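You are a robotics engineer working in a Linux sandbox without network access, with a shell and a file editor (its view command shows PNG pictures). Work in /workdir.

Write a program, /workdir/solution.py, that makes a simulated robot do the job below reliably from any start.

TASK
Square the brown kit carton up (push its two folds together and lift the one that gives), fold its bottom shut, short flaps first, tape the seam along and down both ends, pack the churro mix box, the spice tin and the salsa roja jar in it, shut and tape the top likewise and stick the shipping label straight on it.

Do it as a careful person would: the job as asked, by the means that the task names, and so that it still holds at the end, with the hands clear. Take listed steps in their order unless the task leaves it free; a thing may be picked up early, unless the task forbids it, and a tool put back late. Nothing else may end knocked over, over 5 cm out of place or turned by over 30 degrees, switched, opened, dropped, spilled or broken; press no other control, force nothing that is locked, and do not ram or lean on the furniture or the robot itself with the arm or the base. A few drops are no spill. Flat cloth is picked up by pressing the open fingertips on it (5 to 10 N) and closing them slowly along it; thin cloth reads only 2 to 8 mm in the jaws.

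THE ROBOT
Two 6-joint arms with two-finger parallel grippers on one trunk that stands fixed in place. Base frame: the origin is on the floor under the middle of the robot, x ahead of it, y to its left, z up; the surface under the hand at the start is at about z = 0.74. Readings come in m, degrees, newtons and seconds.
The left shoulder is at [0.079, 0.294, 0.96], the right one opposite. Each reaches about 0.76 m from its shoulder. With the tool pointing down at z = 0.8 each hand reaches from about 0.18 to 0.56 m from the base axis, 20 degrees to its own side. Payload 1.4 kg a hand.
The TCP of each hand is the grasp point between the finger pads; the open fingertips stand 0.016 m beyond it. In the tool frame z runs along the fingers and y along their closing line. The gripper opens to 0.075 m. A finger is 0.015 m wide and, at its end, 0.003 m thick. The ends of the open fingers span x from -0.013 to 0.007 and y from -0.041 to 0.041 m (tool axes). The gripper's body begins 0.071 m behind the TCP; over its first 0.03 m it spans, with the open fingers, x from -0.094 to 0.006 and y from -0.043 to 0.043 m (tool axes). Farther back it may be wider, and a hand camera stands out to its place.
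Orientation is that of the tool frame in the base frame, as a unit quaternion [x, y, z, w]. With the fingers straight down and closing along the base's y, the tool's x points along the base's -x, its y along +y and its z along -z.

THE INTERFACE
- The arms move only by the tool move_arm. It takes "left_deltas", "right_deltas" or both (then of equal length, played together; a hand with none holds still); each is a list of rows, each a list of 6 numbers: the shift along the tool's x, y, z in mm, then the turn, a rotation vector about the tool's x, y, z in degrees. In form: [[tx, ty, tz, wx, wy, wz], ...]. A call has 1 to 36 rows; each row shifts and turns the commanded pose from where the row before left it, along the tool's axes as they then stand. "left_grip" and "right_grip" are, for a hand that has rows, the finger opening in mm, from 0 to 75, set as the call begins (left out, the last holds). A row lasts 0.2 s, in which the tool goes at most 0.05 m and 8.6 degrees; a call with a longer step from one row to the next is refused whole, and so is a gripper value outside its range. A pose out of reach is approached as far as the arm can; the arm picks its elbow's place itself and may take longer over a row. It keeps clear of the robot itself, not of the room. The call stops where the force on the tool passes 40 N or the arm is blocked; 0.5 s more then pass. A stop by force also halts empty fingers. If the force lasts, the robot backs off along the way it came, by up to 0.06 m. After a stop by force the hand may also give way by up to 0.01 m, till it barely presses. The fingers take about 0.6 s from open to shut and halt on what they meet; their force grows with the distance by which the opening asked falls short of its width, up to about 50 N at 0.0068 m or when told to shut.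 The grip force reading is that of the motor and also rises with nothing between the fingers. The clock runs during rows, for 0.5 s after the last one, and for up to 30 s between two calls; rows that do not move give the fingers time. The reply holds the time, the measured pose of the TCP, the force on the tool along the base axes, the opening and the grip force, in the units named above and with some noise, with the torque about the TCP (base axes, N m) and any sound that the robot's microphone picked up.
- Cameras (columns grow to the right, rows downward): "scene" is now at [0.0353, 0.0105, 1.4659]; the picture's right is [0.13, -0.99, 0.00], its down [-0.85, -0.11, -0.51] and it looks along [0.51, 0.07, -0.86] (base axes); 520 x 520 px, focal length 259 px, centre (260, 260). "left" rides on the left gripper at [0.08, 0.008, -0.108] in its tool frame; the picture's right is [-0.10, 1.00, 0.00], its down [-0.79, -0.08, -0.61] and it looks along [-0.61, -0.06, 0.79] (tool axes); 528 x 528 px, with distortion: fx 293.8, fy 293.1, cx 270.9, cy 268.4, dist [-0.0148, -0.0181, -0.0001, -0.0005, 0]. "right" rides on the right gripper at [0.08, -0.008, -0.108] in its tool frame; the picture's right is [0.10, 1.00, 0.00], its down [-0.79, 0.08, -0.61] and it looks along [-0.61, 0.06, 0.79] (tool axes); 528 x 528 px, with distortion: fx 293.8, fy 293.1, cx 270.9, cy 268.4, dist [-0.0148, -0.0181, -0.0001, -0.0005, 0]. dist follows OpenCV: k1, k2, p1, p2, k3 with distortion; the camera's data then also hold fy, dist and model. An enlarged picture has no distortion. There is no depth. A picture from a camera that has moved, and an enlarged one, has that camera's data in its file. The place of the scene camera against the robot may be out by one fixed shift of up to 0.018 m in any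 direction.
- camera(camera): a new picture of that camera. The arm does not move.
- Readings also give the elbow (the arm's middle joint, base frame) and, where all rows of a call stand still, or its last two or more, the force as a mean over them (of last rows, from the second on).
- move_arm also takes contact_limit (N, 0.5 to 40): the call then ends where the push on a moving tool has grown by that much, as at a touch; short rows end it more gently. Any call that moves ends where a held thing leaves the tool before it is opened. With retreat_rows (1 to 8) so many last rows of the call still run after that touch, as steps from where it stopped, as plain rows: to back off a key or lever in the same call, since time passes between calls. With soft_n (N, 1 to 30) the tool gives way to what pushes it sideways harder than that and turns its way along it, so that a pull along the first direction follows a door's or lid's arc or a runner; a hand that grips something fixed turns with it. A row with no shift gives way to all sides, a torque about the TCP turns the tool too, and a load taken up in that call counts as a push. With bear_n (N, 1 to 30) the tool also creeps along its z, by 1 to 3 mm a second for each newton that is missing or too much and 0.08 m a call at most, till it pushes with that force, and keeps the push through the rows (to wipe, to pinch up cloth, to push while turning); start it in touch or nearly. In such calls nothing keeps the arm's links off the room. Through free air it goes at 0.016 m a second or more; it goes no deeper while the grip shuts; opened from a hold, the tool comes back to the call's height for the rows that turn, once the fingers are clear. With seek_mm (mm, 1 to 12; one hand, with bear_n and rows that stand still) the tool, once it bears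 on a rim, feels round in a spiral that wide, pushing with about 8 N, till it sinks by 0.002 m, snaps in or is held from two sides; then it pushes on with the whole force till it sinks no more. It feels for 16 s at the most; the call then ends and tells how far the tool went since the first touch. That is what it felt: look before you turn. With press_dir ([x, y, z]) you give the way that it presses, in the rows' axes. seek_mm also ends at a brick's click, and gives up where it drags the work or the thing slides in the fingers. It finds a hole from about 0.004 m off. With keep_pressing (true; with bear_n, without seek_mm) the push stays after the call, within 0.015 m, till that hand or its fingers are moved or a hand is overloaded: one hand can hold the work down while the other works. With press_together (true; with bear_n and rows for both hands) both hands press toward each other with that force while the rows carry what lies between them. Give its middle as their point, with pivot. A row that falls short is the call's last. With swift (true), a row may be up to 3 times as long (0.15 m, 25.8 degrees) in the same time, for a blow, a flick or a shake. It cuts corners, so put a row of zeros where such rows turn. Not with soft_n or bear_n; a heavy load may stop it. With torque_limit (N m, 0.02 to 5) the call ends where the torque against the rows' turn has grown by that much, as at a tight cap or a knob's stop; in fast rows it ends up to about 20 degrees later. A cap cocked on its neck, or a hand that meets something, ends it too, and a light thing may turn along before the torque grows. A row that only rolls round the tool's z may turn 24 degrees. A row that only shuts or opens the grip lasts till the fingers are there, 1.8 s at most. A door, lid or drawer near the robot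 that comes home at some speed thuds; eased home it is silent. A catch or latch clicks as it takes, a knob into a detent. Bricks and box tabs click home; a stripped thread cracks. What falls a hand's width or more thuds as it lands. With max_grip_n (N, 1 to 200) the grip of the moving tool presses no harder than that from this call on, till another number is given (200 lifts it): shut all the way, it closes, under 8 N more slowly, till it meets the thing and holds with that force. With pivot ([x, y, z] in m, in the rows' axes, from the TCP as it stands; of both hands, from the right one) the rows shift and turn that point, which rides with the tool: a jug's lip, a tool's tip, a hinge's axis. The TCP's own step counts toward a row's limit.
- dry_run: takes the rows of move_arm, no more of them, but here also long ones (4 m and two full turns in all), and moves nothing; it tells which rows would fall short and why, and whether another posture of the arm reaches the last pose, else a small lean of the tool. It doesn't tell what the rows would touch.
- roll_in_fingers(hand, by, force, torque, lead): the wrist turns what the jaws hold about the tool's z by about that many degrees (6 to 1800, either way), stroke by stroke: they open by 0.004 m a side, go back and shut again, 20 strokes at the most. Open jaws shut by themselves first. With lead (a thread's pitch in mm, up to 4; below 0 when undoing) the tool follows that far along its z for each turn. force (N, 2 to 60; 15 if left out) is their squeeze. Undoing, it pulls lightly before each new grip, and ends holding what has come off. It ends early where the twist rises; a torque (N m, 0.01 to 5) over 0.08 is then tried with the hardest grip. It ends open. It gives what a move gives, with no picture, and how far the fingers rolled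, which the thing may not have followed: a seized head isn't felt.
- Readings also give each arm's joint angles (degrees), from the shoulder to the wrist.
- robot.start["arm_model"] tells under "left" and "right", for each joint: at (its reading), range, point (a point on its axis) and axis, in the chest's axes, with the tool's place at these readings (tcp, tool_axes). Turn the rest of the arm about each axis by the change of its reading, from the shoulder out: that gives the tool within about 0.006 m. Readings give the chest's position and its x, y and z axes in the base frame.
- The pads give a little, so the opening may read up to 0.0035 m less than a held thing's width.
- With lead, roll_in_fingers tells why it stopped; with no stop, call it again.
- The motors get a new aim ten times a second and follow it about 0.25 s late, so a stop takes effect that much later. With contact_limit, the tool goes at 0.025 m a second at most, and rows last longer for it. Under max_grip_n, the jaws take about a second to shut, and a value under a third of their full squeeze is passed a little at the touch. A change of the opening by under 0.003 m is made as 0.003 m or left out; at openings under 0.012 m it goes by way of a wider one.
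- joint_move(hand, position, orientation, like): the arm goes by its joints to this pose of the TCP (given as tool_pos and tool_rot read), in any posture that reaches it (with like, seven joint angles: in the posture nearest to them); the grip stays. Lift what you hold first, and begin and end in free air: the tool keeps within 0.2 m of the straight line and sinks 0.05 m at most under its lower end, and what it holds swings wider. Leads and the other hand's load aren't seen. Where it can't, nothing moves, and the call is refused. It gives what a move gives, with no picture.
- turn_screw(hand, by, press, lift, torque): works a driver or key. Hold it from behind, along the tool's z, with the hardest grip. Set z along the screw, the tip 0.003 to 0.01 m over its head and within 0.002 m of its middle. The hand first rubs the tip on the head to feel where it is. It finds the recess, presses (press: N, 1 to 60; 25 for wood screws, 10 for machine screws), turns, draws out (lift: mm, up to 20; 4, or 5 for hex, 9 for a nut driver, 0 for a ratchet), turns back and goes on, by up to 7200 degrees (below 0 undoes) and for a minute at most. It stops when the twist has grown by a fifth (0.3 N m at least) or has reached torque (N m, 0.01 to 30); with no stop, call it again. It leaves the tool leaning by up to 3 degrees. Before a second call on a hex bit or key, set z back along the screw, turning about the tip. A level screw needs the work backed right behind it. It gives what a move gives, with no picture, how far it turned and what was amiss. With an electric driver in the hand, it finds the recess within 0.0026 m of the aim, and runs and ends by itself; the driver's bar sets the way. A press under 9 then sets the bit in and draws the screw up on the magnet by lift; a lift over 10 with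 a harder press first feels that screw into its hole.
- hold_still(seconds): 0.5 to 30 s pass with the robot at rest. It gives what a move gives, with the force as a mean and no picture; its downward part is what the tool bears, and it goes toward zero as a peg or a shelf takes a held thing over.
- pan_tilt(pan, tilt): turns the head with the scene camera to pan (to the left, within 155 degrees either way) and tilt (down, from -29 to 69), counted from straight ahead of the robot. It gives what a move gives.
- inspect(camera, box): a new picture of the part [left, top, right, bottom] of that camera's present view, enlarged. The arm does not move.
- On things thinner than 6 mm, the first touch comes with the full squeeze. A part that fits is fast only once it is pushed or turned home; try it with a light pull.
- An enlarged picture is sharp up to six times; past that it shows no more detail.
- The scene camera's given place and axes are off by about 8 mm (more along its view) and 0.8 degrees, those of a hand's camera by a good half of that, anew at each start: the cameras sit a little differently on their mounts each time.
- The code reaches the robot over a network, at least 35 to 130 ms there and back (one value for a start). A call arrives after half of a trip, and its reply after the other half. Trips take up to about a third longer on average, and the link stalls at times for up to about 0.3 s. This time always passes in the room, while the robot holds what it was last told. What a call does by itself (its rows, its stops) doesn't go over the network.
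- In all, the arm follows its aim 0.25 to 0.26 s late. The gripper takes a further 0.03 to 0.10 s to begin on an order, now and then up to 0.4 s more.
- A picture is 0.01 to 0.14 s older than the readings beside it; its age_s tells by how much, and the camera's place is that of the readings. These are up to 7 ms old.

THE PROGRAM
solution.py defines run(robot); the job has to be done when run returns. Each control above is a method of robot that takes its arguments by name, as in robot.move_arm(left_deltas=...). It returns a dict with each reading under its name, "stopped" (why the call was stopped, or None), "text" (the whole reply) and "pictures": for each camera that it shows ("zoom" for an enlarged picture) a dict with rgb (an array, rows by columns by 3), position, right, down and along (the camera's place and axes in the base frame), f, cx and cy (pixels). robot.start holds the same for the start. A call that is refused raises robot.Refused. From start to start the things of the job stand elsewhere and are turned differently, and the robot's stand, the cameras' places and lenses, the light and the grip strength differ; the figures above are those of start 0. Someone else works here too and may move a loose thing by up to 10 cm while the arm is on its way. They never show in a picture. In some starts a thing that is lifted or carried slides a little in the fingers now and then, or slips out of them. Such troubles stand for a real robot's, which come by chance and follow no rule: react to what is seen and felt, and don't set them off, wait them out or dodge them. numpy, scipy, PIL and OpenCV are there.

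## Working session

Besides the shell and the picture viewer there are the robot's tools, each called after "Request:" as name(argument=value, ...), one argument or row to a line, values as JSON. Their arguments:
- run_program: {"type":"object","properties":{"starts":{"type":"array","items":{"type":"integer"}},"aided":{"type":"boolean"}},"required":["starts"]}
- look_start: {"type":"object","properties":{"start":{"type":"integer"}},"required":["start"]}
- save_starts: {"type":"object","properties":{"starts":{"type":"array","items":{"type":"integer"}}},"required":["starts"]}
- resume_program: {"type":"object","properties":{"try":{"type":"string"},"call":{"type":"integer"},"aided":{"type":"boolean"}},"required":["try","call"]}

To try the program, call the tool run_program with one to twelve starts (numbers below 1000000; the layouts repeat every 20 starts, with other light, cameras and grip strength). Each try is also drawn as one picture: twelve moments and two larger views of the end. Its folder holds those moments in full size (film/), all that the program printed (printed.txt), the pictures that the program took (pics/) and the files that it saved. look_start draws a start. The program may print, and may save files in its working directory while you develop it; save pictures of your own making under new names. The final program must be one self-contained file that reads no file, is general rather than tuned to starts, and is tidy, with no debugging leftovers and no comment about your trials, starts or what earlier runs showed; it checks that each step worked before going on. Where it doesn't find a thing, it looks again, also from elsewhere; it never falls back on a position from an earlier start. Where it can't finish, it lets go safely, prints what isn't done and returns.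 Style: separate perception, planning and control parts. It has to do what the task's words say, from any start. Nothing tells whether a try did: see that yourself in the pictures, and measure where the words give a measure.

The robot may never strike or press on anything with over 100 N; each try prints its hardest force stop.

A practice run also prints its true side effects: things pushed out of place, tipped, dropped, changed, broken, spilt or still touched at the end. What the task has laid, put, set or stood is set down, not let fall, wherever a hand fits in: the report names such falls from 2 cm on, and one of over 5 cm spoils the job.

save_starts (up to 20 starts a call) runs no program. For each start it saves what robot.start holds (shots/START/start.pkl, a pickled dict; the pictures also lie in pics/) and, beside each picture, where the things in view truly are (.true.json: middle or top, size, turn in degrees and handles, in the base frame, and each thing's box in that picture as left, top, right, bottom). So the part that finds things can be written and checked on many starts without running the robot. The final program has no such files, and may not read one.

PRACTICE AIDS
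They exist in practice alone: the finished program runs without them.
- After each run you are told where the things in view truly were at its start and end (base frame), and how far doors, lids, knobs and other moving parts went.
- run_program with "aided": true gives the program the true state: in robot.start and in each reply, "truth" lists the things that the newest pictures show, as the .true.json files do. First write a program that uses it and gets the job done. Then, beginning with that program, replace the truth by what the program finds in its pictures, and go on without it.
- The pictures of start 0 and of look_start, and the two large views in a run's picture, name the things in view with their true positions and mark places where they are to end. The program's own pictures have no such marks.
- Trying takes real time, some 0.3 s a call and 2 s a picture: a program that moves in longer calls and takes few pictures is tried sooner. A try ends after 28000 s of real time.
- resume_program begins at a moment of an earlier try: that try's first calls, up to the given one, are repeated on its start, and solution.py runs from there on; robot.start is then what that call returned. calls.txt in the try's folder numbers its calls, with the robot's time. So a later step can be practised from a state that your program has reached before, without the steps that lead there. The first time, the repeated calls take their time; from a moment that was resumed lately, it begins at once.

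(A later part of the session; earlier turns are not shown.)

```bash
cd /workdir; cat src/80_job*; cat dev/x2.py; cat lib/harness.py
```

```text
# ======================================================================================
# Control: the steps of the job
# ======================================================================================

def in_step(steps):
    """From a list of aims for both hands to a list for each hand."""
    return {hand: [step[hand] for step in steps] for hand in HANDS}


class Job(Bench):
    def fixtures(self):
        return self.room.without("carton", GUN, *GOODS)

    def clear(self, swept, names):
        """Moves things out of the swept part of the table."""
        for name in names:
            balls, start = thing_balls(name, self.poses[name]), self.poses[name]
            if swept.distance(balls[:, :3], balls[:, 3]) < .004:
                goals = free_places(name, start[:2, 3], self.table, self.room.without(name, "table"), swept, .35)
                costs = np.array([np.dot(gap(goal, start), [2, 1 / 300]) - 4 * goal[1, 3] * (name != GUN) for goal in goals])
                best = np.argsort(costs)[:500]
                self.carry(name, goals[best], costs[best])

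    def stage_gun(self, grasp, swept):
        """Lays the gun clear of the swept part, so that it can be taken with the grasp for taping."""
        start, solids = self.poses[GUN], self.room.without(GUN)
        balls = thing_balls(GUN, start)
        if handling(RIGHT, start[None], grasp[None], solids)[0, 0] < .3 or swept.distance(balls[:, :3], balls[:, 3]) < .004:
            goals = free_places(GUN, start[:2, 3], self.table, solids[1:], swept, .3)
            goals = goals[handling(RIGHT, goals, grasp[None], solids)[:, 0] > .5]
            self.carry(GUN, goals, np.array([np.dot(gap(goal, start), [2, 1 / 200]) for goal in goals]), [RIGHT])

    def slide_flat(self, goal):
        """Draws the flat carton to the goal under the right hand's fingertips."""
        rig = self.rig
        for _ in range(3):
            if np.linalg.norm((self.carton.place - goal.place) * [1, 1, .002]) < .018:
                return
            self.make_way(RIGHT)
            poses, score = plan_sliding(self.carton, goal, self.room.without("carton"))
            if score <= -9:
                raise Failure("the flat carton is out of reach")
            force = 6 * (.4 * unit(poses[-1][:3, 3] - poses[0][:3, 3]) - Z)
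            rig.travel({RIGHT: shifted(poses[0], .03 * Z)}, {RIGHT: OPEN})
            rig.stroke({RIGHT: [poses[0], Aim(poses[0], -6 * Z), *(Aim(T, force) for T in poses[1:]),
                                poses[-1], shifted(poses[-1], .03 * Z)]}, speed=.08)
            rig.travel({RIGHT: shifted(rest_pose(RIGHT), .1 * Y)})
            self.note_carton(goal)
            self.see_carton((.08, .08, 30))

    def square(self, styles):
        """Pushes the folds together, lifts the right one and bends the corners past square until they stay so."""
        rig, carton = self.rig, self.carton
        rig.travel({hand: aim.T for hand, aim in skidding(carton, styles, .02, .04).items()}, {LEFT: 0, RIGHT: SKID})
        rig.stroke(in_step([skidding(carton, styles, .02, 0, 0, 3)]), speed=.08)
        steps = [skidding(carton, styles, 0, 0, push, 3) for push in (0, 5, 8, 13)]
        for step, up, push in zip(steps[2:], (.04, .05), (8, 13)):
            step[RIGHT] = fold_aim(carton, RIGHT, styles[RIGHT], .257, up, (-push, 0))
        rig.stroke(in_step(steps), speed=.04)
        rig.stroke(in_step([raising(carton, styles, 35, 13), raising(carton, styles, 50, 9)]), speed=.06)
        if np.linalg.norm(np.subtract(*(apply(rig.tool(hand), FOLD_TIPS[hand]) for hand in HANDS))) > .348:
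            raise Failure("the carton did not open")
        rig.stroke(in_step([raising(carton, styles, *step) for step in ((70, 5), (90, 3), (112, 3), (130, 3))]), speed=.08)
        rig.pause(5)
        steps = [raising(carton, styles, corner, 0, .018) for corner in (115, 95, 70)]
        rig.stroke(in_step(steps), speed=.15)
        self.note_carton(Carton(carton.place))
        self.see_carton(corner=8)
        rig.stroke({hand: [backed(aim.T, .04)] for hand, aim in steps[-1].items()})

    def turn(self, goal, angle):
        """Takes the carton by its ends, rolls it about its length and sets it down at the goal."""
        rig, path = self.rig, turning_path(self.carton, goal, angle)
        poses, score = plan_turning(path, self.room.without("carton"), goal.stance == ON_FLAPS)
        if score <= -9:
            raise Failure("no way to turn the carton")

        def aims(k, off=0., squeeze=0.):
            return {hand: Aim(shifted(poses[hand][k], -SIDE[hand] * off * path[k][:3, 0]), SIDE[hand] * squeeze * path[k][:3, 0])
                    for hand in HANDS}

        rig.travel({hand: aim.T for hand, aim in aims(0, .025).items()}, {LEFT: TURNING_GAP, RIGHT: 0})
        rig.stroke(in_step([aims(0), aims(0, 0, SQUEEZE)]), speed=.05)
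        rig.stroke(in_step([aims(k, 0, SQUEEZE) for k in range(1, len(path))]), speed=.1)
        rig.stroke(in_step([aims(-1), aims(-1, .03)]), speed=.06)
        self.note_carton(goal)
        self.see_carton((.03, .03, 12), corner=4)

    def shut_long_flaps(self):
        """Folds the long flaps; the left hand stays on both of them."""
        rig = self.rig
        poses, pushes, score = plan_closing(self.carton, self.room.without("carton"))
        if score <= -9:
            raise Failure("no way to fold the long flaps")
        rig.travel({hand: poses[hand][0] for hand in HANDS}, {LEFT: OPEN, RIGHT: 0})
        for k, force in zip(range(1, 5), (1, 4, 6, 6.5)):
            rig.stroke({hand: [Aim(poses[hand][k], force * (pushes[hand][k] - .2 * Z))] for hand in HANDS}, speed=.06)
        rig.stroke({LEFT: [Aim(poses[LEFT][5], -9 * Z)], RIGHT: [backed(poses[RIGHT][4], .03)]}, speed=.06)
        rig.stroke({LEFT: [Aim(poses[LEFT][6], -15 * Z)], RIGHT: [backed(poses[RIGHT][4], .06)]}, speed=.06, openings={LEFT: HOLD_GAP})
        self.note_carton(self.carton.but(short=90, long=90))
import harness as H
def prepare(b):
    rig=b.rig;c0=b.carton
    c,styles=plan_squaring(c0,b.table,b.fixtures());lying=Carton(c.place);best=(-9,);G=gun_grasp(1,0);W=END+.064
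    for x,y,yaw in ((.42,-.12,-90),(.44,-.13,-90),(.40,-.14,-90),(.44,-.07,-75),(.45,-.13,-65)):
        goal=Carton((x,y,yaw),ON_FLAPS)
        if x<b.table[0]+.1 or clearance(surface_points(goal.faces()),.03,b.fixtures()[1:])<0: continue
        t,s1=plan_turning(turning_path(lying,goal,-90),b.fixtures(),True)
        s2=max(plan_folding(goal.but(short=90),w,(-20,20,55,90),b.fixtures())[2] for w in (LONG,LONG[::-1]))
        say('goal?',goal.place,s1,s2)
        if min(s1,s2)>best[0]: best=min(s1,s2),goal,t
        if best[0]>.25: break
    goal=best[1];sw=Swept();sw.add_strokes(squaring_strokes(c,styles));sw.add_strokes(best[2]);sw.add_faces(c.faces());sw.add_faces(goal.faces())
    for q in np.linspace(c0.place,c.place,5): sw.add_faces(c.but(place=q).faces())
    b.clear(sw,[TIN,BOX,JAR]);b.stage_gun(G,sw);b.slide_flat(c);save(b,'clear')
    b.square(styles);say('square',b.carton.place,b.carton.corner,corner());b.turn(goal,-90);say('stands',b.carton.place,b.carton.corner,tr('brown kit carton'),corner());save(b,'turned')
def flaps_test(b,var):
    rig=b.rig;c=b.carton;angles=(-20,20,55,90,(130,115,140)[var%3]);F=(6,8)[var%2]
    f,push,s=plan_folding(c,SHORT,angles,b.room.without('carton'));say('short',s)
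    A=lambda k,F:{h:Aim(f[h][k],F*push[h][k]) for h in HANDS}
    rig.travel({h:f[h][0] for h in HANDS},{LEFT:0,RIGHT:0})
    for k in range(1,5): rig.stroke(in_step([A(k,F*min(1,angles[k]/50))]),speed=.08)
    snap(b,c.lid[:3,3])
    for hold in (0,6):
        if hold: rig.stroke(in_step([A(3,0),A(4,F)]),speed=.08);rig.pause(hold);say('held',flaps('bottom'))
        rig.stroke(in_step([A(k,0) for k in (4,3,2,1)]));say('free',hold,flaps('bottom'),flaps('top'),corner())
    rig.stroke({h:[shifted(f[h][1],.04*Z)] for h in HANDS})
    b.note_carton(c.but(short=85.));fit=b.see_carton(corner=4,short=15);c=b.carton;say('seen',fit,c.place,c.corner,c.short);snap(b,c.lid[:3,3]);save(b,'short')
    angles=(-20,20,55,90);plans={w:plan_folding(c,w,angles,b.room.without('carton')) for w in (LONG,LONG[::-1])};walls=max(plans,key=lambda w:plans[w][2]);f,push,s=plans[walls];say('long',walls,s)
    if s<=-9:
        c=c.but(short=90);plans={w:plan_folding(c,w,angles,b.room.without('carton')) for w in (LONG,LONG[::-1])};walls=max(plans,key=lambda w:plans[w][2]);f,push,s=plans[walls];say('long',walls,s)
    rig.travel({h:f[h][0] for h in HANDS})
    for k in range(1,4): rig.stroke(in_step([A(k,(F+2)*min(1,angles[k]/50))]),speed=.08)
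    rig.pause(4);say('long held',flaps('bottom'),flaps('top'));snap(b,c.lid[:3,3])
    rig.stroke({LEFT:[f[LEFT][k] for k in (3,2,1)]+[shifted(f[LEFT][1],.05*Z)]});say('left free',flaps('bottom'))
    G=gun_grasp(1,0);W=END+.064
    P=np.array([on_seam(c,a,e)[0]@G for a,e in ((-W,100),(-END,95),(-.02,90))]);B=np.vstack([hand_balls(.022),thing_balls(GUN,inv(G))]);m,r=arm_balls(RIGHT,inverse(RIGHT,P)[0],B);m2,r2=rig.body(RIGHT)
    S,s=plan_holding(c,-.065,0,.045,(np.vstack([m.reshape(-1,3),m2]),np.r_[np.tile(r,len(P)),r2-.015]),b.room.without('carton'));say('hold',s)
    end=on_flap(c,walls[0],90,.051)[0];arc=[shifted(S[1],on_flap(c,walls[0],a,.051)[0]-end) for a in (10,40,65,90)]
    b.note_carton(c.but(short=90,long=90));rig.travel({LEFT:shifted(arc[0],.05*Z)},{LEFT:.045})
    rig.stroke({LEFT:[arc[0]]+[Aim(T,(F+2)*on_flap(c,walls[0],a,0)[1]) for T,a in zip(arc[1:],(40,65,90))]+[Aim(S[1],-(15,20)[var%2]*Z)]},speed=.08)
    rig.stroke({RIGHT:[f[RIGHT][3],shifted(f[RIGHT][3],.06*Z)]});say('left holds',flaps('bottom'),flaps('top'))
    say('take',b.take(RIGHT,GUN,G));fit=b.see_carton();say('seen',fit,b.carton.place,tr('brown kit carton'),flaps('bottom'));snap(b,c.lid[:3,3]);save(b,'gun')
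def tape_test(b,var):
    rig=b.rig;c=b.carton;L=rig.loads[RIGHT].T;W=END+.064;el=(100,120,90)[var%3];Fw=(3,5)[var%2];Ft=(5,8)[var//2%2]
    def A(a,e,F=0,off=0): T,n=on_seam(c,a,e,off);return Aim(T@inv(L),F*n,apply(L,ROLLER))
    def rep(tag,a,hand=False):
        say(tag,tr('red tape gun','handles','tilt'),[k for k in H.SPY.truth if 'tape' in k or 'strip' in k],flaps('bottom'));snap(b,apply(c.lid,[-a*.6,0,0]),.16)
        if hand: hsnap(b,LEFT)
    rig.travel({RIGHT:A(-W,el,0,.035).T});rig.settle(RIGHT);rep('near',-W)
    rig.stroke({RIGHT:[A(-W,el),A(-W,el,Fw)]},speed=.04,wait=.4);rep('wall',-W)
    rig.stroke({RIGHT:[A(-END-.019,el,Fw)]},speed=.04);rep('edge',-W)
    rig.stroke({RIGHT:[A(-END-.01,el-5,Fw*.6),A(-END,95,Fw*.6),A(-END+.03,90,Ft)]},speed=.04)
    rig.stroke({RIGHT:[A(-.02,90,Ft)]},speed=.05);rep('top',0)
    T=rig.aims[LEFT].T;rig.stroke({LEFT:[T,shifted(T,.07*Z)]},speed=.08)
    look=placed(frame(unit([.3,-.75,-.5]),-Z)@frame(SIGHT,X).T,EYE,c.lid[:3,3]+[-.12,.42,.16])
    rig.travel({LEFT:look if inverse(LEFT,look)[1]>0 else rest_pose(LEFT)});rep('alone',0,True)
    rig.stroke({RIGHT:[A(.05,60,Ft)]},speed=.05);rig.stroke({RIGHT:[A(END-.01,35,Ft)]},speed=.05);rep('far',END,True)
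    rig.stroke({RIGHT:[A(END+.005,30,2),A(END+.019,30,1)]},speed=.04);rig.stroke({RIGHT:[A(W,30,1)]},speed=.04);rep('down',END,True)
    for e in (45,60,75): rig.stroke({RIGHT:[A(W+.005,e,0,.003+max(e-45,0)*.0007)]},speed=.04);rep(f'tilt {e}',END,True)
    rig.stroke({RIGHT:[A(W+.03,60,0,.03)]},speed=.04);rep('pull',END,True)
    rig.stroke({RIGHT:[A(W,50,0,.06),shifted(A(W,50,0,.06).T,.1*Z)]},speed=.06);rep('away',END,True)
    rig.travel({RIGHT:shifted(b.poses[GUN]@inv(L),.1*Z)});rep('end',0,True)
def body(robot,s=None):
    s=start_no() if s is None else s
    Bench.belief=lambda b:b.carton and b.carton.faces()
    b=Job(robot);trace(b)
    if H.DRY: robot.r.job=b
    b.survey();var=s//20+3*(s%20==1)
    prepare(b);flaps_test(b,var);tape_test(b,var)
"""dev harness: logging, checkpoints for resume"""
import os,re,sys,time,pickle,contextlib,traceback,glob
import numpy as np, cv2
from core import *
np.set_printoptions(precision=3,suppress=True,linewidth=200)
class Spy:
    def __init__(s,robot,n=0): s.r=robot;s.start=robot.start;s.Refused=robot.Refused;s.n=n;s.truth={};s.clock=0;s.see(robot.start)
    def see(s,rep):
        s.clock=rep.get('clock',s.clock)
        t=rep.get('truth') or []
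        if isinstance(t,dict): t=t.get('things',[])
        for x in t: s.truth[x['name']]=x
    def __getattr__(s,name):
        f=getattr(s.r,name)
        def call(**k):
            try: rep=f(**k)
            finally: s.n+=1
            s.see(rep)
            if rep.get('stopped'): print('  !stopped',name,rep['stopped'])
            return rep
        return call
SPY=None;DRY=False
def start_no():
    m=re.search(r'start(\d+)',os.getcwd());return int(m.group(1)) if m else -1
def say(*a): print(f'[{SPY.n} {SPY.clock:.0f}s]',*a)
def save(job,tag):
    r=job.rig.robot;job.rig.robot=None
    pickle.dump((job,SPY.n,SPY.truth),open(f'ck_{tag}.pkl','wb'));job.rig.robot=r;say('checkpoint',tag)
def load(path):
    job,SPY.n,SPY.truth=pickle.load(open(path,'rb'));job.rig.robot=SPY;job.rig.read(SPY.start) if 'left_tool_pos' in SPY.start else None;return job
def snap(job,p,r=.2,tag=''):
    v=job.rig.view('scene',CORNERS*r*[1,1,.5]+p);cv2.imwrite(f'snap_{SPY.n:03d}{tag}.png',v.rgb[...,::-1]);return v
def tr(name,*keys):
    t=SPY.truth.get(name)
    return t and [t.get(k) for k in keys or ('centre','yaw','tilt')]
def flaps(end):
    return [SPY.truth.get(f'brown kit carton {w} {end} flap',{}).get('now') for w in WALLS]
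def corner():
    for k,t in SPY.truth.items():
        if 'left wall' in k: return t['now']
        if 'back wall' in k: return 180-t['now']
def main(robot,body):
    global SPY
    SPY=Spy(robot)
    with open('log.txt','w',buffering=1) as f, contextlib.redirect_stdout(f):
        try: body(SPY)
        except Exception: traceback.print_exc(limit=-4,file=f)
        say('end')
TRACE=None
def n0(v): return '['+' '.join('%.0f'%x if x is not None else '-' for x in v)+']'
def trace(job):
    """logs every move to trace.txt"""
    global TRACE
    TRACE=open('trace.txt','a',buffering=1);send=Rig.send
    def logged(rig,commands,*a,**k):
        names=[f.name for f in traceback.extract_stack()[:-1] if f.name not in('send','logged','main','run','<module>')][-3:]
        try: send(rig,commands,*a,**k)
        finally:
            G=job.carton.ground[:3,:3] if job.carton else np.eye(3);t=''
            for h in commands:
                A=rig.aims[h];t+=f" {h[0].upper()} lag{n0((apply(rig.tool(h),A.at)-apply(A.T,A.at))@G*1e3)} F{n0(np.array(rig.reply[h+'_contact_force'])@G)} w{rig.widths[h]*1e3:.0f}"
            c=tr('brown kit carton');end='top' if job.carton and job.carton.stance==ON_BOTTOM else 'bottom'
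            snd=' '.join(re.findall(r'[^.\n]*(?:heard|ound:|microphone)[^.\n]*',rig.reply['text']))
            if c: t+=f" | {n0(np.array(c[0])*1e3)} {c[1]:.0f} {c[2]} c{corner() or 0:.0f} {n0(flaps(end))}"
            print(f"{SPY.n} {SPY.clock:.0f}s {'/'.join(names)}{t} {snd} {rig.reply['stopped'] or ''}",file=TRACE)
    Rig.send=logged
def hsnap(job,hand,tag='h'): cv2.imwrite(f'snap_{SPY.n+1:03d}{tag}.png',job.rig.view(hand).rgb[...,::-1])
```

```bash
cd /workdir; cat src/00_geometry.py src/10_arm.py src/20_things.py
```

```text
"""Sets up, packs, tapes and labels the kit carton with two arms.

Lengths are in metres, angles in degrees, poses are 4 x 4 matrices in the base frame.
"""
import heapq
import itertools

import cv2
import numpy as np
from scipy.optimize import least_squares
from scipy.spatial.transform import Rotation

# ======================================================================================
# Geometry
# ======================================================================================

X, Y, Z = np.eye(3)
CORNERS = np.array(list(itertools.product((-1., 1.), repeat=3)))


class Failure(Exception):
    """A step could not be planned or did not work."""


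def unit(v):
    v = np.asarray(v, float)
    return v / np.linalg.norm(v, axis=-1, keepdims=True)


def cos(angle):
    return np.cos(np.radians(angle))


def sin(angle):
    return np.sin(np.radians(angle))


def wrap(angle, period=360):
    return (angle + period / 2) % period - period / 2


def heading(angle):
    return np.array([cos(angle), sin(angle), 0.])


def azimuth(v):
    return np.degrees(np.arctan2(v[1], v[0]))


def turn(vector):
    """Rotation matrix of a rotation vector."""
    return cv2.Rodrigues(np.radians(np.asarray(vector, float)))[0]


def rot(axis, angle):
    return turn(unit(axis) * angle)


def rotation_vector(R):
    return np.degrees(Rotation.from_matrix(R).as_rotvec())


def frame(z, x):
    """Axes with the given z, and x as near to the given one as can be."""
    z = unit(z)
    x = unit(x - z * (x @ z))
    return np.c_[x, np.cross(z, x), z]


def pose(p, R=np.eye(3)):
    T = np.eye(4)
    T[:3, :3], T[:3, 3] = R, p
    return T


def planar(x, y, yaw, z):
    return pose([x, y, z], rot(Z, yaw))


def inv(T):
    return pose(-T[:3, :3].T @ T[:3, 3], T[:3, :3].T)


def apply(T, points):
    return np.asarray(points, float) @ T[:3, :3].T + T[:3, 3]


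def shifted(T, d):
    return pose(T[:3, 3] + d, T[:3, :3])


def backed(T, distance):
    """A tool pose drawn back along its fingers."""
    return shifted(T, -distance * T[:3, 2])


def about(point, axis, angle):
    R = rot(axis, angle)
    return pose(point - R @ point, R)


def placed(R, local, point):
    """The pose with axes R that has its own point `local` at `point`."""
    return pose(point - R @ local, R)


def between(A, B, t):
    R = A[:3, :3] @ turn(t * rotation_vector(A[:3, :3].T @ B[:3, :3]))
    return pose(A[:3, 3] * (1 - t) + B[:3, 3] * t, R)


def gap(A, B):
    """Distance and angle between two poses."""
    return np.linalg.norm(A[:3, 3] - B[:3, 3]), np.linalg.norm(rotation_vector(A[:3, :3].T @ B[:3, :3]))


def apply_all(poses, point):
    return poses[..., :3, :3] @ point + poses[..., :3, 3]


# ======================================================================================
# The arms: kinematics and shape
# ======================================================================================

HANDS = LEFT, RIGHT = "left", "right"
SIDE = {LEFT: 1, RIGHT: -1}
OTHER = {LEFT: RIGHT, RIGHT: LEFT}
LIMITS = np.array([[-148, 173], [-88, 118], [2, 175], [-88, 88], [2, 178], [-118, 118.]])
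STIFFNESS = np.array([80, 80, 80, 10, 10, 10.])  # of the joints, N m / rad
UPPER_ARM, FOREARM, FOREARM_RISE, WRIST, HAND, HAND_OFFSET = .264, .245, .06, .074, .1663, .044
OPEN = .075


def chain(hand, q):
    """Tool pose, joint places and joint axes for joint angles of shape (..., 6)."""
    s = SIDE[hand]
    q1, q2, q3, q4, q5, q6 = np.moveaxis(np.radians(q), -1, 0)[..., None]
    out = np.cos(q1) * X - s * np.sin(q1) * Y
    across = np.cos(q1) * Y + s * np.sin(q1) * X
    base = np.array([.06, .3 * s, .96]) + 0 * out
    shoulder = base + .02 * out
    elbow = shoulder + UPPER_ARM * (np.sin(q2) * out + np.cos(q2) * Z)
    c, d = np.sin(q2 + q3), -np.cos(q2 + q3)
    cuff = elbow + FOREARM * (c * out - d * Z) + FOREARM_RISE * (d * out + c * Z)
    c, d = np.sin(q2 + q3 + q4), -np.cos(q2 + q3 + q4)
    ahead, under = c * out - d * Z, -d * out - c * Z
    wrist = cuff + WRIST * ahead
    z = ahead * np.sin(q5) - s * across * np.cos(q5)
    x = under * np.cos(q6) - s * np.cross(z, under) * np.sin(q6)
    T = np.zeros(out.shape[:-1] + (4, 4))
    T[..., :3, :] = np.stack([x, np.cross(z, x), z, wrist + HAND * z + HAND_OFFSET * x], -1)
    T[..., 3, 3] = 1
    places = np.stack([base, shoulder, elbow, cuff, wrist, wrist], -2)
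    axes = np.stack([-s * Z + 0 * out, across, across, across, -s * under, -s * z], -2)
    return T, places, axes


def forward(hand, q):
    return chain(hand, q)[0]


def inverse(hand, T):
    """Joint angles for tool poses (..., 4, 4) and their margin to the limits (negative: out of reach)."""
    s = SIDE[hand]
    T = np.asarray(T)
    x, z = T[..., :3, 0], T[..., :3, 2]
    w = T[..., :3, 3] - HAND * z - HAND_OFFSET * x - [.06, .3 * s, .96]
    out = unit(w * [1, 1, 0])
    across = np.cross(Z, out)
    pitch = np.arctan2(-z[..., 2], (z * out).sum(-1))
    pitch = np.where(pitch < -1.75, pitch + 2 * np.pi, pitch)
    r = (w * out).sum(-1) - .02 - WRIST * np.cos(pitch)
    h = w[..., 2] + WRIST * np.sin(pitch)
    a, b, d = UPPER_ARM, np.hypot(FOREARM, FOREARM_RISE), np.hypot(r, h)
    bend = np.arccos(np.clip((d * d - a * a - b * b) / (2 * a * b), -1, 1))
    q2 = np.arctan2(r, h) - np.arctan2(b * np.sin(bend), a + b * np.cos(bend))
    q3 = bend + np.arctan2(FOREARM_RISE, FOREARM)
    under = -np.sin(pitch)[..., None] * out - np.cos(pitch)[..., None] * Z
    q = np.degrees(np.stack([
        -s * np.arctan2(out[..., 1], out[..., 0]), q2, q3, pitch - q2 - q3 + np.pi / 2,
        np.pi / 2 + s * np.arcsin(np.clip((z * across).sum(-1), -1, 1)),
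        -s * np.arctan2((x * np.cross(z, under)).sum(-1), (x * under).sum(-1))], -1))
    margin = np.minimum(q - LIMITS[:, 0], LIMITS[:, 1] - q).min(-1)
    return q, np.minimum(margin, np.degrees(bend) - 12 - 1000 * np.maximum(d - a - b, 0))


def jacobian(hand, q, local):
    """How a point of the tool moves with the joints (3 x 6, per radian)."""
    T, places, axes = chain(hand, q)
    return np.cross(axes, apply(T, local) - places).T


def give(hand, q, local, force):
    """The angles by which the soft joints yield when a point of the tool exerts a force."""
    return np.degrees(jacobian(hand, q, local).T @ force / STIFFNESS)


def fingertip(width=0., finger=0):
    """The end of one finger (1 or -1), or the middle between both (0), in the tool frame."""
    return np.array([-.002, finger * (width / 2 + .0015), .016])


def finger_edges(width):
    """Points along the edges of both fingers, in the tool frame."""
    return np.array([(x, f * (width / 2 + y), .016 - back) for back in np.arange(0, .066, .002) for f in (-1, 1)
                     for x in (.005, -.008 - 1.3 * back) for y in (0, .003 + .3 * back)])


def hand_balls(width):
    """The hand as balls (x, y, z, radius) in the tool frame."""
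    slices = [(.013, .003, (.002, -.005)), (.002, .005, (0, -.01, -.021)),
              (-.012, .007, (-.002, -.014, -.026, -.037)), (-.028, .0105, (-.005, -.022, -.039, -.055)),
              (-.048, .015, (-.01, -.033, -.056, -.079))]
    balls = [(x, f * (width / 2 + r - .001), z, r) for z, r, xs in slices for x in xs for f in (-1, 1)]
    balls += [(x, y, -.085, .021) for x in (-.075, -.044, -.013) for y in (-.024, .024)]
    balls += [(-.044, 0, z, .035) for z in (-.12, -.145, -.17)]
    return np.array(balls + [(.08, 0, -.115, .022), (.04, 0, -.12, .016)])


def arm_balls(hand, q, tool_balls):
    """Middles (..., n, 3) and radii (n) of the balls of an arm and of what rides on its tool."""
    T, places, axes = chain(hand, q)
    riding = np.einsum("...ij,nj->...ni", T[..., :3, :3], tool_balls[:, :3]) + T[..., None, :3, 3]
    links = [(1, t) for t in (0, .25, .5, .75)] + [(2, t) for t in (0, .2, .4, .6, .8)] + [(3, 0), (3, .5)]
    fixed = np.stack([places[..., k, :] * (1 - t) + places[..., k + 1, :] * t for k, t in links], -2)
    motor = np.stack([places[..., 4, :] + SIDE[hand] * out * axes[..., 4, :] for out in (.04, .072)], -2)
    return np.concatenate([riding, fixed, motor], -2), np.r_[tool_balls[:, 3], [.05] * 9, .042, .04, .038, .038]


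# ======================================================================================
# The things of the job
# ======================================================================================

TABLE = .74

# Carton frame: origin in the middle, x along the seam, y toward the top flaps, z toward the back wall.
LENGTH, BREADTH, BOARD, FLAP = .22, .15, .0037, .075
LONG_HINGE, SHORT_HINGE = .0507, .047
END = LENGTH / 2 + BOARD
FLANK = BREADTH / 2 + BOARD
LID = LONG_HINGE + BOARD
WALLS = "front", "right", "back", "left"


def carton_panels(corner=90., folds=None):
    """Outer faces (n, 4, 3) of the four walls, then the flaps; folds maps (end, wall) to a flap's angle."""
    slant = BREADTH / 2 * np.array([cos(corner), 0, sin(corner)])
    posts = [-LENGTH / 2 * X - slant, LENGTH / 2 * X - slant, LENGTH / 2 * X + slant, -LENGTH / 2 * X + slant]
    walls, flaps = [], []
    for k, wall in enumerate(WALLS):
        along = unit(posts[(k + 1) % 4] - posts[k])
        out = np.cross(Y, along)
        a, b = posts[k], posts[(k + 1) % 4]
        hinge = (SHORT_HINGE if k % 2 else LONG_HINGE) * Y
        walls.append(np.array([a - hinge, b - hinge, b + hinge, a + hinge]) + BOARD * out)
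        a, b = a + .0035 * along, b - .0035 * along
        for end in (-1, 1):
            angle = (folds or {}).get((end, wall), 0)
            reach = FLAP * (end * Y * cos(angle) - out * sin(angle))
            face = BOARD * (out * cos(angle) + end * Y * sin(angle))
            flaps.append(np.array([a, b, b + reach, a + reach]) + end * hinge + face)
    return np.array(walls + flaps)


FLAT = 2.  # the corner angle of the carton as it is delivered
LYING, ON_FLAPS, ON_BOTTOM = "lying", "on its open flaps", "on its shut bottom"
SHORT, LONG = ("left", "right"), ("front", "back")


class Carton:
    """The carton on the table. Lying, its place is that of its front wall; standing, end 1 is whichever is up."""

    def __init__(self, place, stance=LYING, corner=90., short=0., long=0.):
        self.place, self.stance, self.corner = np.array(place, float), stance, corner
        self.short, self.long = np.broadcast_to(short, 2), np.broadcast_to(long, 2)
        self.ground = planar(*place, TABLE)  # x along the seam, to the robot's right
        if stance == LYING:
            self.T = self.ground @ pose(BOARD * Z + BREADTH / 2 * np.array([cos(corner), 0, sin(corner)]))
        else:
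            self.T = self.ground @ pose((LID if stance == ON_BOTTOM else LONG_HINGE + FLAP) * Z, rot(X, 90))
        self.lid = planar(*place, self.T[2, 3] + LONG_HINGE)

    def but(self, **changes):
        state = dict(place=self.place, stance=self.stance, corner=self.corner, short=self.short, long=self.long)
        return Carton(**{**state, **changes})

    def faces(self):
        folds = {(1, wall): angle for wall, angle in zip(SHORT + LONG, (*self.short, *self.long))}
        folds.update({(-1, wall): 90 * (self.stance == ON_BOTTOM) for wall in WALLS})
        return apply(self.T, carton_panels(self.corner, folds))


def block(size, middle=(0, 0, 0)):
    """The faces of a box."""
    faces = [(0, 1, 3, 2), (4, 5, 7, 6), (0, 1, 5, 4), (2, 3, 7, 6), (0, 2, 6, 4), (1, 3, 7, 5)]
    return (CORNERS * size / 2 + middle)[np.array(faces)]


def drum(radius, height, middle=(0, 0, 0), sides=16):
    """An upright cylinder made of rectangles."""
    rim = np.array([radius * heading(360 * k / sides) for k in range(sides)]) + middle
    a, b, up = rim, np.roll(rim, -1, 0), height / 2 * Z
    lid = np.stack([a, b, np.roll(a, sides // 2, 0), np.roll(b, sides // 2, 0)], 1)[:sides // 2] + up
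    return np.concatenate([np.stack([a - up, b - up, b + up, a + up], 1), lid])


BOX, TIN, JAR, GUN, LABEL, LEAFLET = "churro mix box", "spice tin", "salsa roja jar", "tape gun", "label", "leaflet"
GOODS = {BOX: np.array([.105, .052, .038]), TIN: np.array([.08, .05, .032]), JAR: np.array([.054, .054, .041])}

# Gun frame: origin in the middle of the handle, x toward the roller, y toward the roll's side.
ROLLER, ROLLER_RADIUS = np.array([.235, -.035, 0]), .012
ROLL, ROLL_RADIUS = np.array([.132, .026, 0]), .055

# Label frame: y along the long side; the end at -y overhangs the feeder.
LABEL_SIZE = np.array([.076, .114, 0])
FEEDER_SIZE, FEEDER_MIDDLE = np.array([.12, .118, .075]), np.array([0, .026, -.0375])

LEAFLET_SIZE, LEAFLET_LEAN = (.42, .3), 15

# What each thing looks like (faces in its own frame), and the height of that frame when it rests.
SHAPES = {
    BOX: (block(GOODS[BOX] - .0015), TABLE + .019),
    TIN: (block(GOODS[TIN] - [.002, .002, .005]), TABLE + .016),
    JAR: (drum(.0265, .037, .001 * Z), TABLE + .0205),
    GUN: (np.concatenate([block(np.array([.128, .021, .03]), .007 * X), drum(ROLL_RADIUS, .046, ROLL)]), TABLE + .029),
    LABEL: (block(LABEL_SIZE)[4:5], TABLE + .075),
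}


def resting(name, x, y, yaw):
    return planar(x, y, yaw, SHAPES[name][1])


def place_of(T):
    return np.array([T[0, 3], T[1, 3], azimuth(T[:3, 0])])


def gripped_width(name):
    return (.022 if name == GUN else GOODS[name][1]) - .001
```

```bash
cd /workdir; cat src/54_carton.py
```

```text
# ======================================================================================
# Planning: strokes on the carton
# ======================================================================================

SKID = .007  # so far open, the right hand's lower finger rides on the table and the upper one meets the fold
FOLD_TIPS = {LEFT: fingertip(0, -1), RIGHT: fingertip(SKID, 1)}
SQUEEZE = 7.


def poses_of(aims):
    return np.array([aim.T for aim in aims])


def fold_aim(carton, hand, style, along, up, force=(0, 0), lean=45):
    """A fingertip at a place in the carton's cross-section."""
    tilt, skew = style
    R = rot(Z, skew) @ rot(X, tilt) @ frame(SIDE[hand] * sin(lean) * X - cos(lean) * Z, -Y)
    return Aim(carton.ground @ placed(R, FOLD_TIPS[hand], np.array([along, 0, up])),
               carton.ground[:3, :3] @ [force[0], 0, force[1]], FOLD_TIPS[hand])


def raising(carton, styles, corner, push, slack=0.):
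    """Both hands on the two folds at this corner angle, pushed toward each other."""
    fold = np.array([LENGTH / 2, BOARD]) + (BREADTH + slack) * np.array([cos(corner), sin(corner)])
    force = push * unit(fold + [LENGTH / 2, 0])
    lean = np.interp(corner, [50, 100], [45, 62])
    return {LEFT: fold_aim(carton, LEFT, styles[LEFT], -LENGTH / 2 - slack, .002, (force[0], -3), lean),
            RIGHT: fold_aim(carton, RIGHT, styles[RIGHT], *fold, -force)}


def skidding(carton, styles, off, up, push=0., press=0.):
    """Both hands beside the folds of the flat carton."""
    return {LEFT: fold_aim(carton, LEFT, styles[LEFT], -LENGTH / 2 - off, .002 + up, (push, -press)),
            RIGHT: fold_aim(carton, RIGHT, styles[RIGHT], LENGTH / 2 + BREADTH + off, .007 + up, (-push, -press))}


def squaring_strokes(carton, styles):
    steps = [skidding(carton, styles, .02, up) for up in (.04, 0)] + [raising(carton, styles, c, 0) for c in (30, 70, 100, 135)]
    return {hand: poses_of([step[hand] for step in steps]) for hand in HANDS}


def plan_squaring(carton, table, solids):
    """Where to square the carton, and each hand's tilt and skew."""
    styles = {LEFT: [(tilt, skew) for tilt in (0, 10, 20) for skew in (-15, 0, 15)], RIGHT: [(0, skew) for skew in (-25, -12, 0)]}
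    origin = carton.but(place=(0, 0, 0))
    strokes = {hand: np.array([squaring_strokes(origin, dict.fromkeys(HANDS, style))[hand] for style in styles[hand]])
               for hand in HANDS}
    dislikes = {hand: np.abs(np.array(styles[hand]) - [10 * (hand == LEFT), 0]).sum(1) / 100 for hand in HANDS}
    outline, best = surface_points(origin.faces()), (-9, None, None)
    for place in [carton.place, *itertools.product(np.arange(.34, .51, .03), np.arange(-.14, .05, .03), (-100, -90, -80))]:
        T = planar(*place, 0)
        if min(apply(T, [[-.14, 0, 0], [.29, 0, 0]])[:, 0]) < table[0] + .045 or clearance(apply(T, outline), .012, solids[1:]) < 0:
            continue
        scores = {hand: graded(merit(hand, T @ strokes[hand], hand_balls(0), solids, .005), dislikes[hand]) for hand in HANDS}
        shift = np.linalg.norm((place - carton.place) * [1, 1, .002])
        score = sum(s.max() for s in scores.values()) - 1.5 * shift - .1 * (shift > 0)
        if score > best[0]:
            best = score, carton.but(place=place), {hand: styles[hand][scores[hand].argmax()] for hand in HANDS}
    if best[0] < -3:
        raise Failure("there is no place to square the carton")
    return best[1:]


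def sliding_path(start, goal):
    return np.array([planar(*place, TABLE) for place in np.linspace(start.place, goal.place, 4)])


def plan_sliding(start, goal, solids):
    """The right hand's open fingertips pressed on the flat carton, along its way."""
    styles = list(itertools.product((.03, .075, .12), (-.035, 0), range(0, 360, 30), (-30, -15, 0, 15)))
    grips = np.array([placed(frame(-Z, heading(yaw)) @ rot(Y, lean), fingertip(), np.array([x, y, .012])) for x, y, yaw, lean in styles])
    strokes = sliding_path(start, goal) @ grips[:, None]
    dislikes = np.abs(np.array(styles) - [.075, 0, 0, 0]) @ [3, 3, 0, .01]
    return pick(strokes, merit(RIGHT, strokes, hand_balls(OPEN), solids, .012), dislikes)


def attitudes(directions, rolls=range(0, 360, 30)):
    return np.array([frame(z, Z + .01 * Y) @ rot(Z, roll) for z in directions for roll in rolls])


def cone(axis, angles):
    """Directions at these angles from an axis."""
    axes = frame(axis, np.array([.3, .5, .8]))
    return [axes @ (sin(a) * heading(b) + cos(a) * Z) for a in angles for b in np.arange(0, 360, min(360, 15 / (sin(a) + .01)))]


def touching(hand, strokes, boards, solids, width=0., tips=(fingertip(),)):
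    """The merit of strokes (n, steps, 4, 4) in which only the tips may touch each step's boards."""
    balls = hand_balls(width)
    merits = merit(hand, strokes, balls, solids, .012)
    away = np.linalg.norm(balls[:, None, :3] - np.array(tips), axis=-1).min(1)
    body = np.c_[balls[:, :3], balls[:, 3] + np.minimum(.08 * away - .002, .004)][away > .012]
    for k, step in enumerate(boards):
        keep = merits > 0
        middles, radii = arm_balls(hand, inverse(hand, strokes[keep, k])[0], body)
        merits[keep] = np.minimum(merits[keep], .6 + clearance(middles, radii, step) / .008)
    return merits


def at_tips(axes, points, tip=fingertip()):
    """Tool poses (n, steps, 4, 4) with axes (n, steps or 1, 3, 3) that have the tip at the points (steps, 3)."""
    axes = np.broadcast_to(axes, (len(axes), len(points), 3, 3))
    poses = np.broadcast_to(np.eye(4), axes.shape[:2] + (4, 4)).copy()
    poses[..., :3, :3], poses[..., :3, 3] = axes, points - axes @ tip
    return poses


def graded(merits, dislikes):
    return np.where(merits > 0, merits - dislikes, -9)


def pick(strokes, merits, dislikes):
    scores = graded(merits, dislikes)
    return strokes[scores.argmax()], scores.max()


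def pick_pair(strokes, scores, balls, steps=None):
    """The best stroke of each hand among those in which the two arms keep apart over the first steps."""
    best = {hand: [k for k in np.argsort(-scores[hand])[:16] if scores[hand][k] > -9] for hand in HANDS}
    if not all(best.values()):
        return None, -9
    (left, radii), right = (arm_balls(hand, inverse(hand, strokes[hand][best[hand], :steps])[0], balls[hand]) for hand in HANDS)
    room = np.array([apart((middles, radii), right).min(-1) for middles in left])
    joint = graded(np.minimum(room / .015, 1), 1 - (scores[LEFT][best[LEFT], None] + scores[RIGHT][best[RIGHT]]) / 2)
    chosen = np.unravel_index(joint.argmax(), joint.shape)
    return {hand: strokes[hand][best[hand][k]] for hand, k in zip(HANDS, chosen)}, joint.max()


TURNING_GAP = .06


def turning_path(start, goal, angle):
    """Poses of the carton as it is lifted, rolled about its length and set down."""
    path = [start.T]
    height = TABLE + .165 if angle else start.T[2, 3] + .025
    for t in np.linspace(0, 1, 2 + max(1, abs(angle) // 30)):
        place = start.place + (goal.place - start.place) * t
        middle = start.T[:3, 3] + (goal.T[:3, 3] - start.T[:3, 3]) * t
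        R = rot(Z, place[2] - start.place[2]) @ start.T[:3, :3] @ rot(X, angle * t)
        path.append(pose([*middle[:2], height], R))
    return np.array(path + [pose(goal.T[:3, 3], path[-1][:3, :3])])


def plan_turning(path, solids, loose=False):
    """The left hand's two fingertips turn the carton and keep a loose one square; the right hand's one is its pivot."""
    ends = {hand: apply_all(path, -SIDE[hand] * END * X) for hand in HANDS}
    styles = np.array([(skew, roll) for skew in (-45, -30, -15, 0, 15, 30) for roll in range(0, 360, 15)
                       if abs(sin(roll)) > .7 or not loose])
    grips = np.array([rot(X, roll) @ frame(X, Z) @ rot(Y, skew) for skew, roll in styles])
    left = at_tips(path[:, :3, :3] @ grips[:, None], ends[LEFT])
    yaws = np.array([rot(Z, azimuth(T[:3, 0])) for T in path])
    axes = attitudes(cone(-X, (15, 30, 45, 58)))
    right = at_tips(yaws @ axes[:, None], ends[RIGHT])
    boards = [[solid(T, [2 * END, .25, 2 * FLANK])] for T in path]
    tips = [fingertip(TURNING_GAP, f) for f in (-1, 1)]
    dislikes = np.abs(styles[:, 0]) / 200 + loose * (1 - np.abs(sin(styles[:, 1])))
    found = {LEFT: pick(left, touching(LEFT, left, boards, solids, TURNING_GAP, tips), dislikes),
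             RIGHT: pick(right, touching(RIGHT, right, boards, solids), .6 * (1 + axes[:, 0, 2]))}
    return {hand: poses for hand, (poses, _) in found.items()}, min(score for _, score in found.values())


def on_flap(carton, wall, angle, radius, along=0.):
    """A point on the outside of an upper flap that is folded in by the angle, and the way to push it."""
    out = {"left": -X, "right": X, "front": Y, "back": -Y}[wall]
    hinge = out * LENGTH / 2 + (SHORT_HINGE - LONG_HINGE) * Z if wall in SHORT else out * BREADTH / 2
    normal = out * cos(angle) + Z * sin(angle)
    point = hinge + radius * (Z * cos(angle) - out * sin(angle)) + BOARD * normal + along * (Y if wall in SHORT else X)
    return apply(carton.lid, point), -carton.lid[:3, :3] @ normal


def against_flap(carton, wall, angles, axes, along=0., width=0., radius=.056):
    """Strokes (n, steps, 4, 4) whose fingers just touch a flap at each angle, the ways to push, and how far the tips stay off it."""
    points, pushes = map(np.array, zip(*(on_flap(carton, wall, angle, radius, along) for angle in angles)))
    radial = np.array([on_flap(carton, wall, angle, radius + 1, along)[0] for angle in angles]) - points
    strokes = at_tips(axes, points)
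    edges = np.einsum("nkij,pj->nkpi", strokes[..., :3, :3], finger_edges(width) - fingertip())
    depth = np.einsum("nkpi,ki->nkp", edges, pushes)
    off = np.where(np.einsum("nkpi,ki->nkp", edges, radial) < FLAP - radius, depth, 0).max(-1)
    strokes[..., :3, 3] -= off[..., None] * pushes
    return strokes, pushes, off


FOLDING_GAP = .05


def plan_short_flaps(carton, angles, solids):
    """Each hand folds its short flap with both fingers, which keeps the carton square."""
    strokes, scores, pushes = {}, {}, {}
    boards = [sheets(carton.but(short=max(angle, 0)).faces()) for angle in angles]
    styles = np.array(list(itertools.product(range(10, 50, 8), (-1, 1), (-15, 0, 15), (-8, 0, 8))))
    for hand in HANDS:
        axes = np.array([carton.lid[:3, :3] @ rot(Z, yaw) @ rot(X, roll) @ rot(Y, -SIDE[hand] * lean) @ frame(-Z, side * X)
                         for lean, side, yaw, roll in styles])
        strokes[hand], pushes[hand], _ = against_flap(carton, hand, angles, axes[:, None], 0, FOLDING_GAP)
        merits = touching(hand, strokes[hand], boards, solids, FOLDING_GAP, [fingertip(FOLDING_GAP, f) for f in (-1, 1)])
        scores[hand] = graded(merits, np.abs(styles - [30, 0, 0, 0]) @ [.005, 0, .02, .02])
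    poses, score = pick_pair(strokes, scores, dict.fromkeys(HANDS, hand_balls(FOLDING_GAP)))
    return poses, pushes, score


def gun_pose(roller, way, elevation):
    """The upright gun with its roller at a point; at elevation 0 the handle leads along the way."""
    u = -(way * cos(elevation) + Z * sin(elevation))
    v = Z * cos(elevation) - way * sin(elevation)
    return placed(np.c_[u, v, np.cross(u, v)], ROLLER, roller)


def on_seam(carton, along, elevation, off=0.):
    """The gun with its roller on the tape's way, counted from the middle toward the left end, and the way to press."""
    bend = np.pi / 2 * ROLLER_RADIUS
    past = abs(along) - END
    angle = 90 * np.clip(past / bend, 0, 1)
    normal = -np.sign(along) * sin(angle) * X + cos(angle) * Z
    touch = np.array([-np.clip(along, -END, END), 0, BOARD - max(past - bend, 0)])
    roller = apply(carton.lid, touch + (ROLLER_RADIUS + off) * normal)
    return gun_pose(roller, -carton.lid[:3, 0], elevation), -carton.lid[:3, :3] @ normal


HOLD_ALONG, HOLD_GAP = -.055, .045
CLOSING = np.array([-20, 5, 25, 42, 54])  # angles of the left hand's long flap; the other one is kept ahead of it


def plan_closing(carton, solids, walls=LONG):
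    """The right fingertip brings one long flap under the left hand, whose open fingers bring the other and shut both."""
    R, ahead, near = carton.lid[:3, :3], CLOSING + np.maximum(CLOSING, 0) / 5, 1 if walls[1] == "back" else -1
    boards = [sheets(carton.but(short=90, long=np.maximum(pair[::near], 0)).faces()) for pair in zip(ahead, CLOSING)]
    strokes, scores, pushes = {}, {}, {}

    wanted = R @ unit([-.6, -.1 * near, -1])
    axes = attitudes(cone(wanted, (0, 12, 24, 36)), range(0, 360, 20))
    strokes[RIGHT], pushes[RIGHT], off = against_flap(carton, walls[0], ahead, axes[:, None], HOLD_ALONG + .05)
    scores[RIGHT] = graded(touching(RIGHT, strokes[RIGHT], boards, solids), 1 - axes[:, :, 2] @ wanted + 30 * off[:, 2:].max(1))

    points, pushes[LEFT] = map(np.array, zip(*(on_flap(carton, walls[1], angle, .055, HOLD_ALONG) for angle in CLOSING)))
    styles = np.array(list(itertools.product((10, 20, 30, 40), (-1, 1), (-12, 0, 12))))
    shut = apply(carton.lid, [HOLD_ALONG, 0, BOARD])
    strokes[LEFT] = []
    for lean, side, yaw in styles:
        axes = rot(Z, yaw) @ rot(Y, -lean) @ frame(-Z, side * X)
        steps = [placed(R @ rot(X, near * roll) @ axes, fingertip(OPEN, near * side), point)
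                 for roll, point in zip((26, 26, 26, 22, 5), points)]
        strokes[LEFT].append(steps + [placed(R @ axes, fingertip(), shut + up * Z) for up in (.028, 0)])
    strokes[LEFT] = np.array(strokes[LEFT])
    merits = touching(LEFT, strokes[LEFT], boards[:3], solids, OPEN, [fingertip(OPEN, f) for f in (-1, 1)])
    scores[LEFT] = graded(merits, np.abs(styles - [30, -1, 0]) @ [.01, .1, .01])

    poses, score = pick_pair(strokes, scores, {LEFT: hand_balls(OPEN), RIGHT: hand_balls(0)}, len(CLOSING))
    return poses, pushes, score
```

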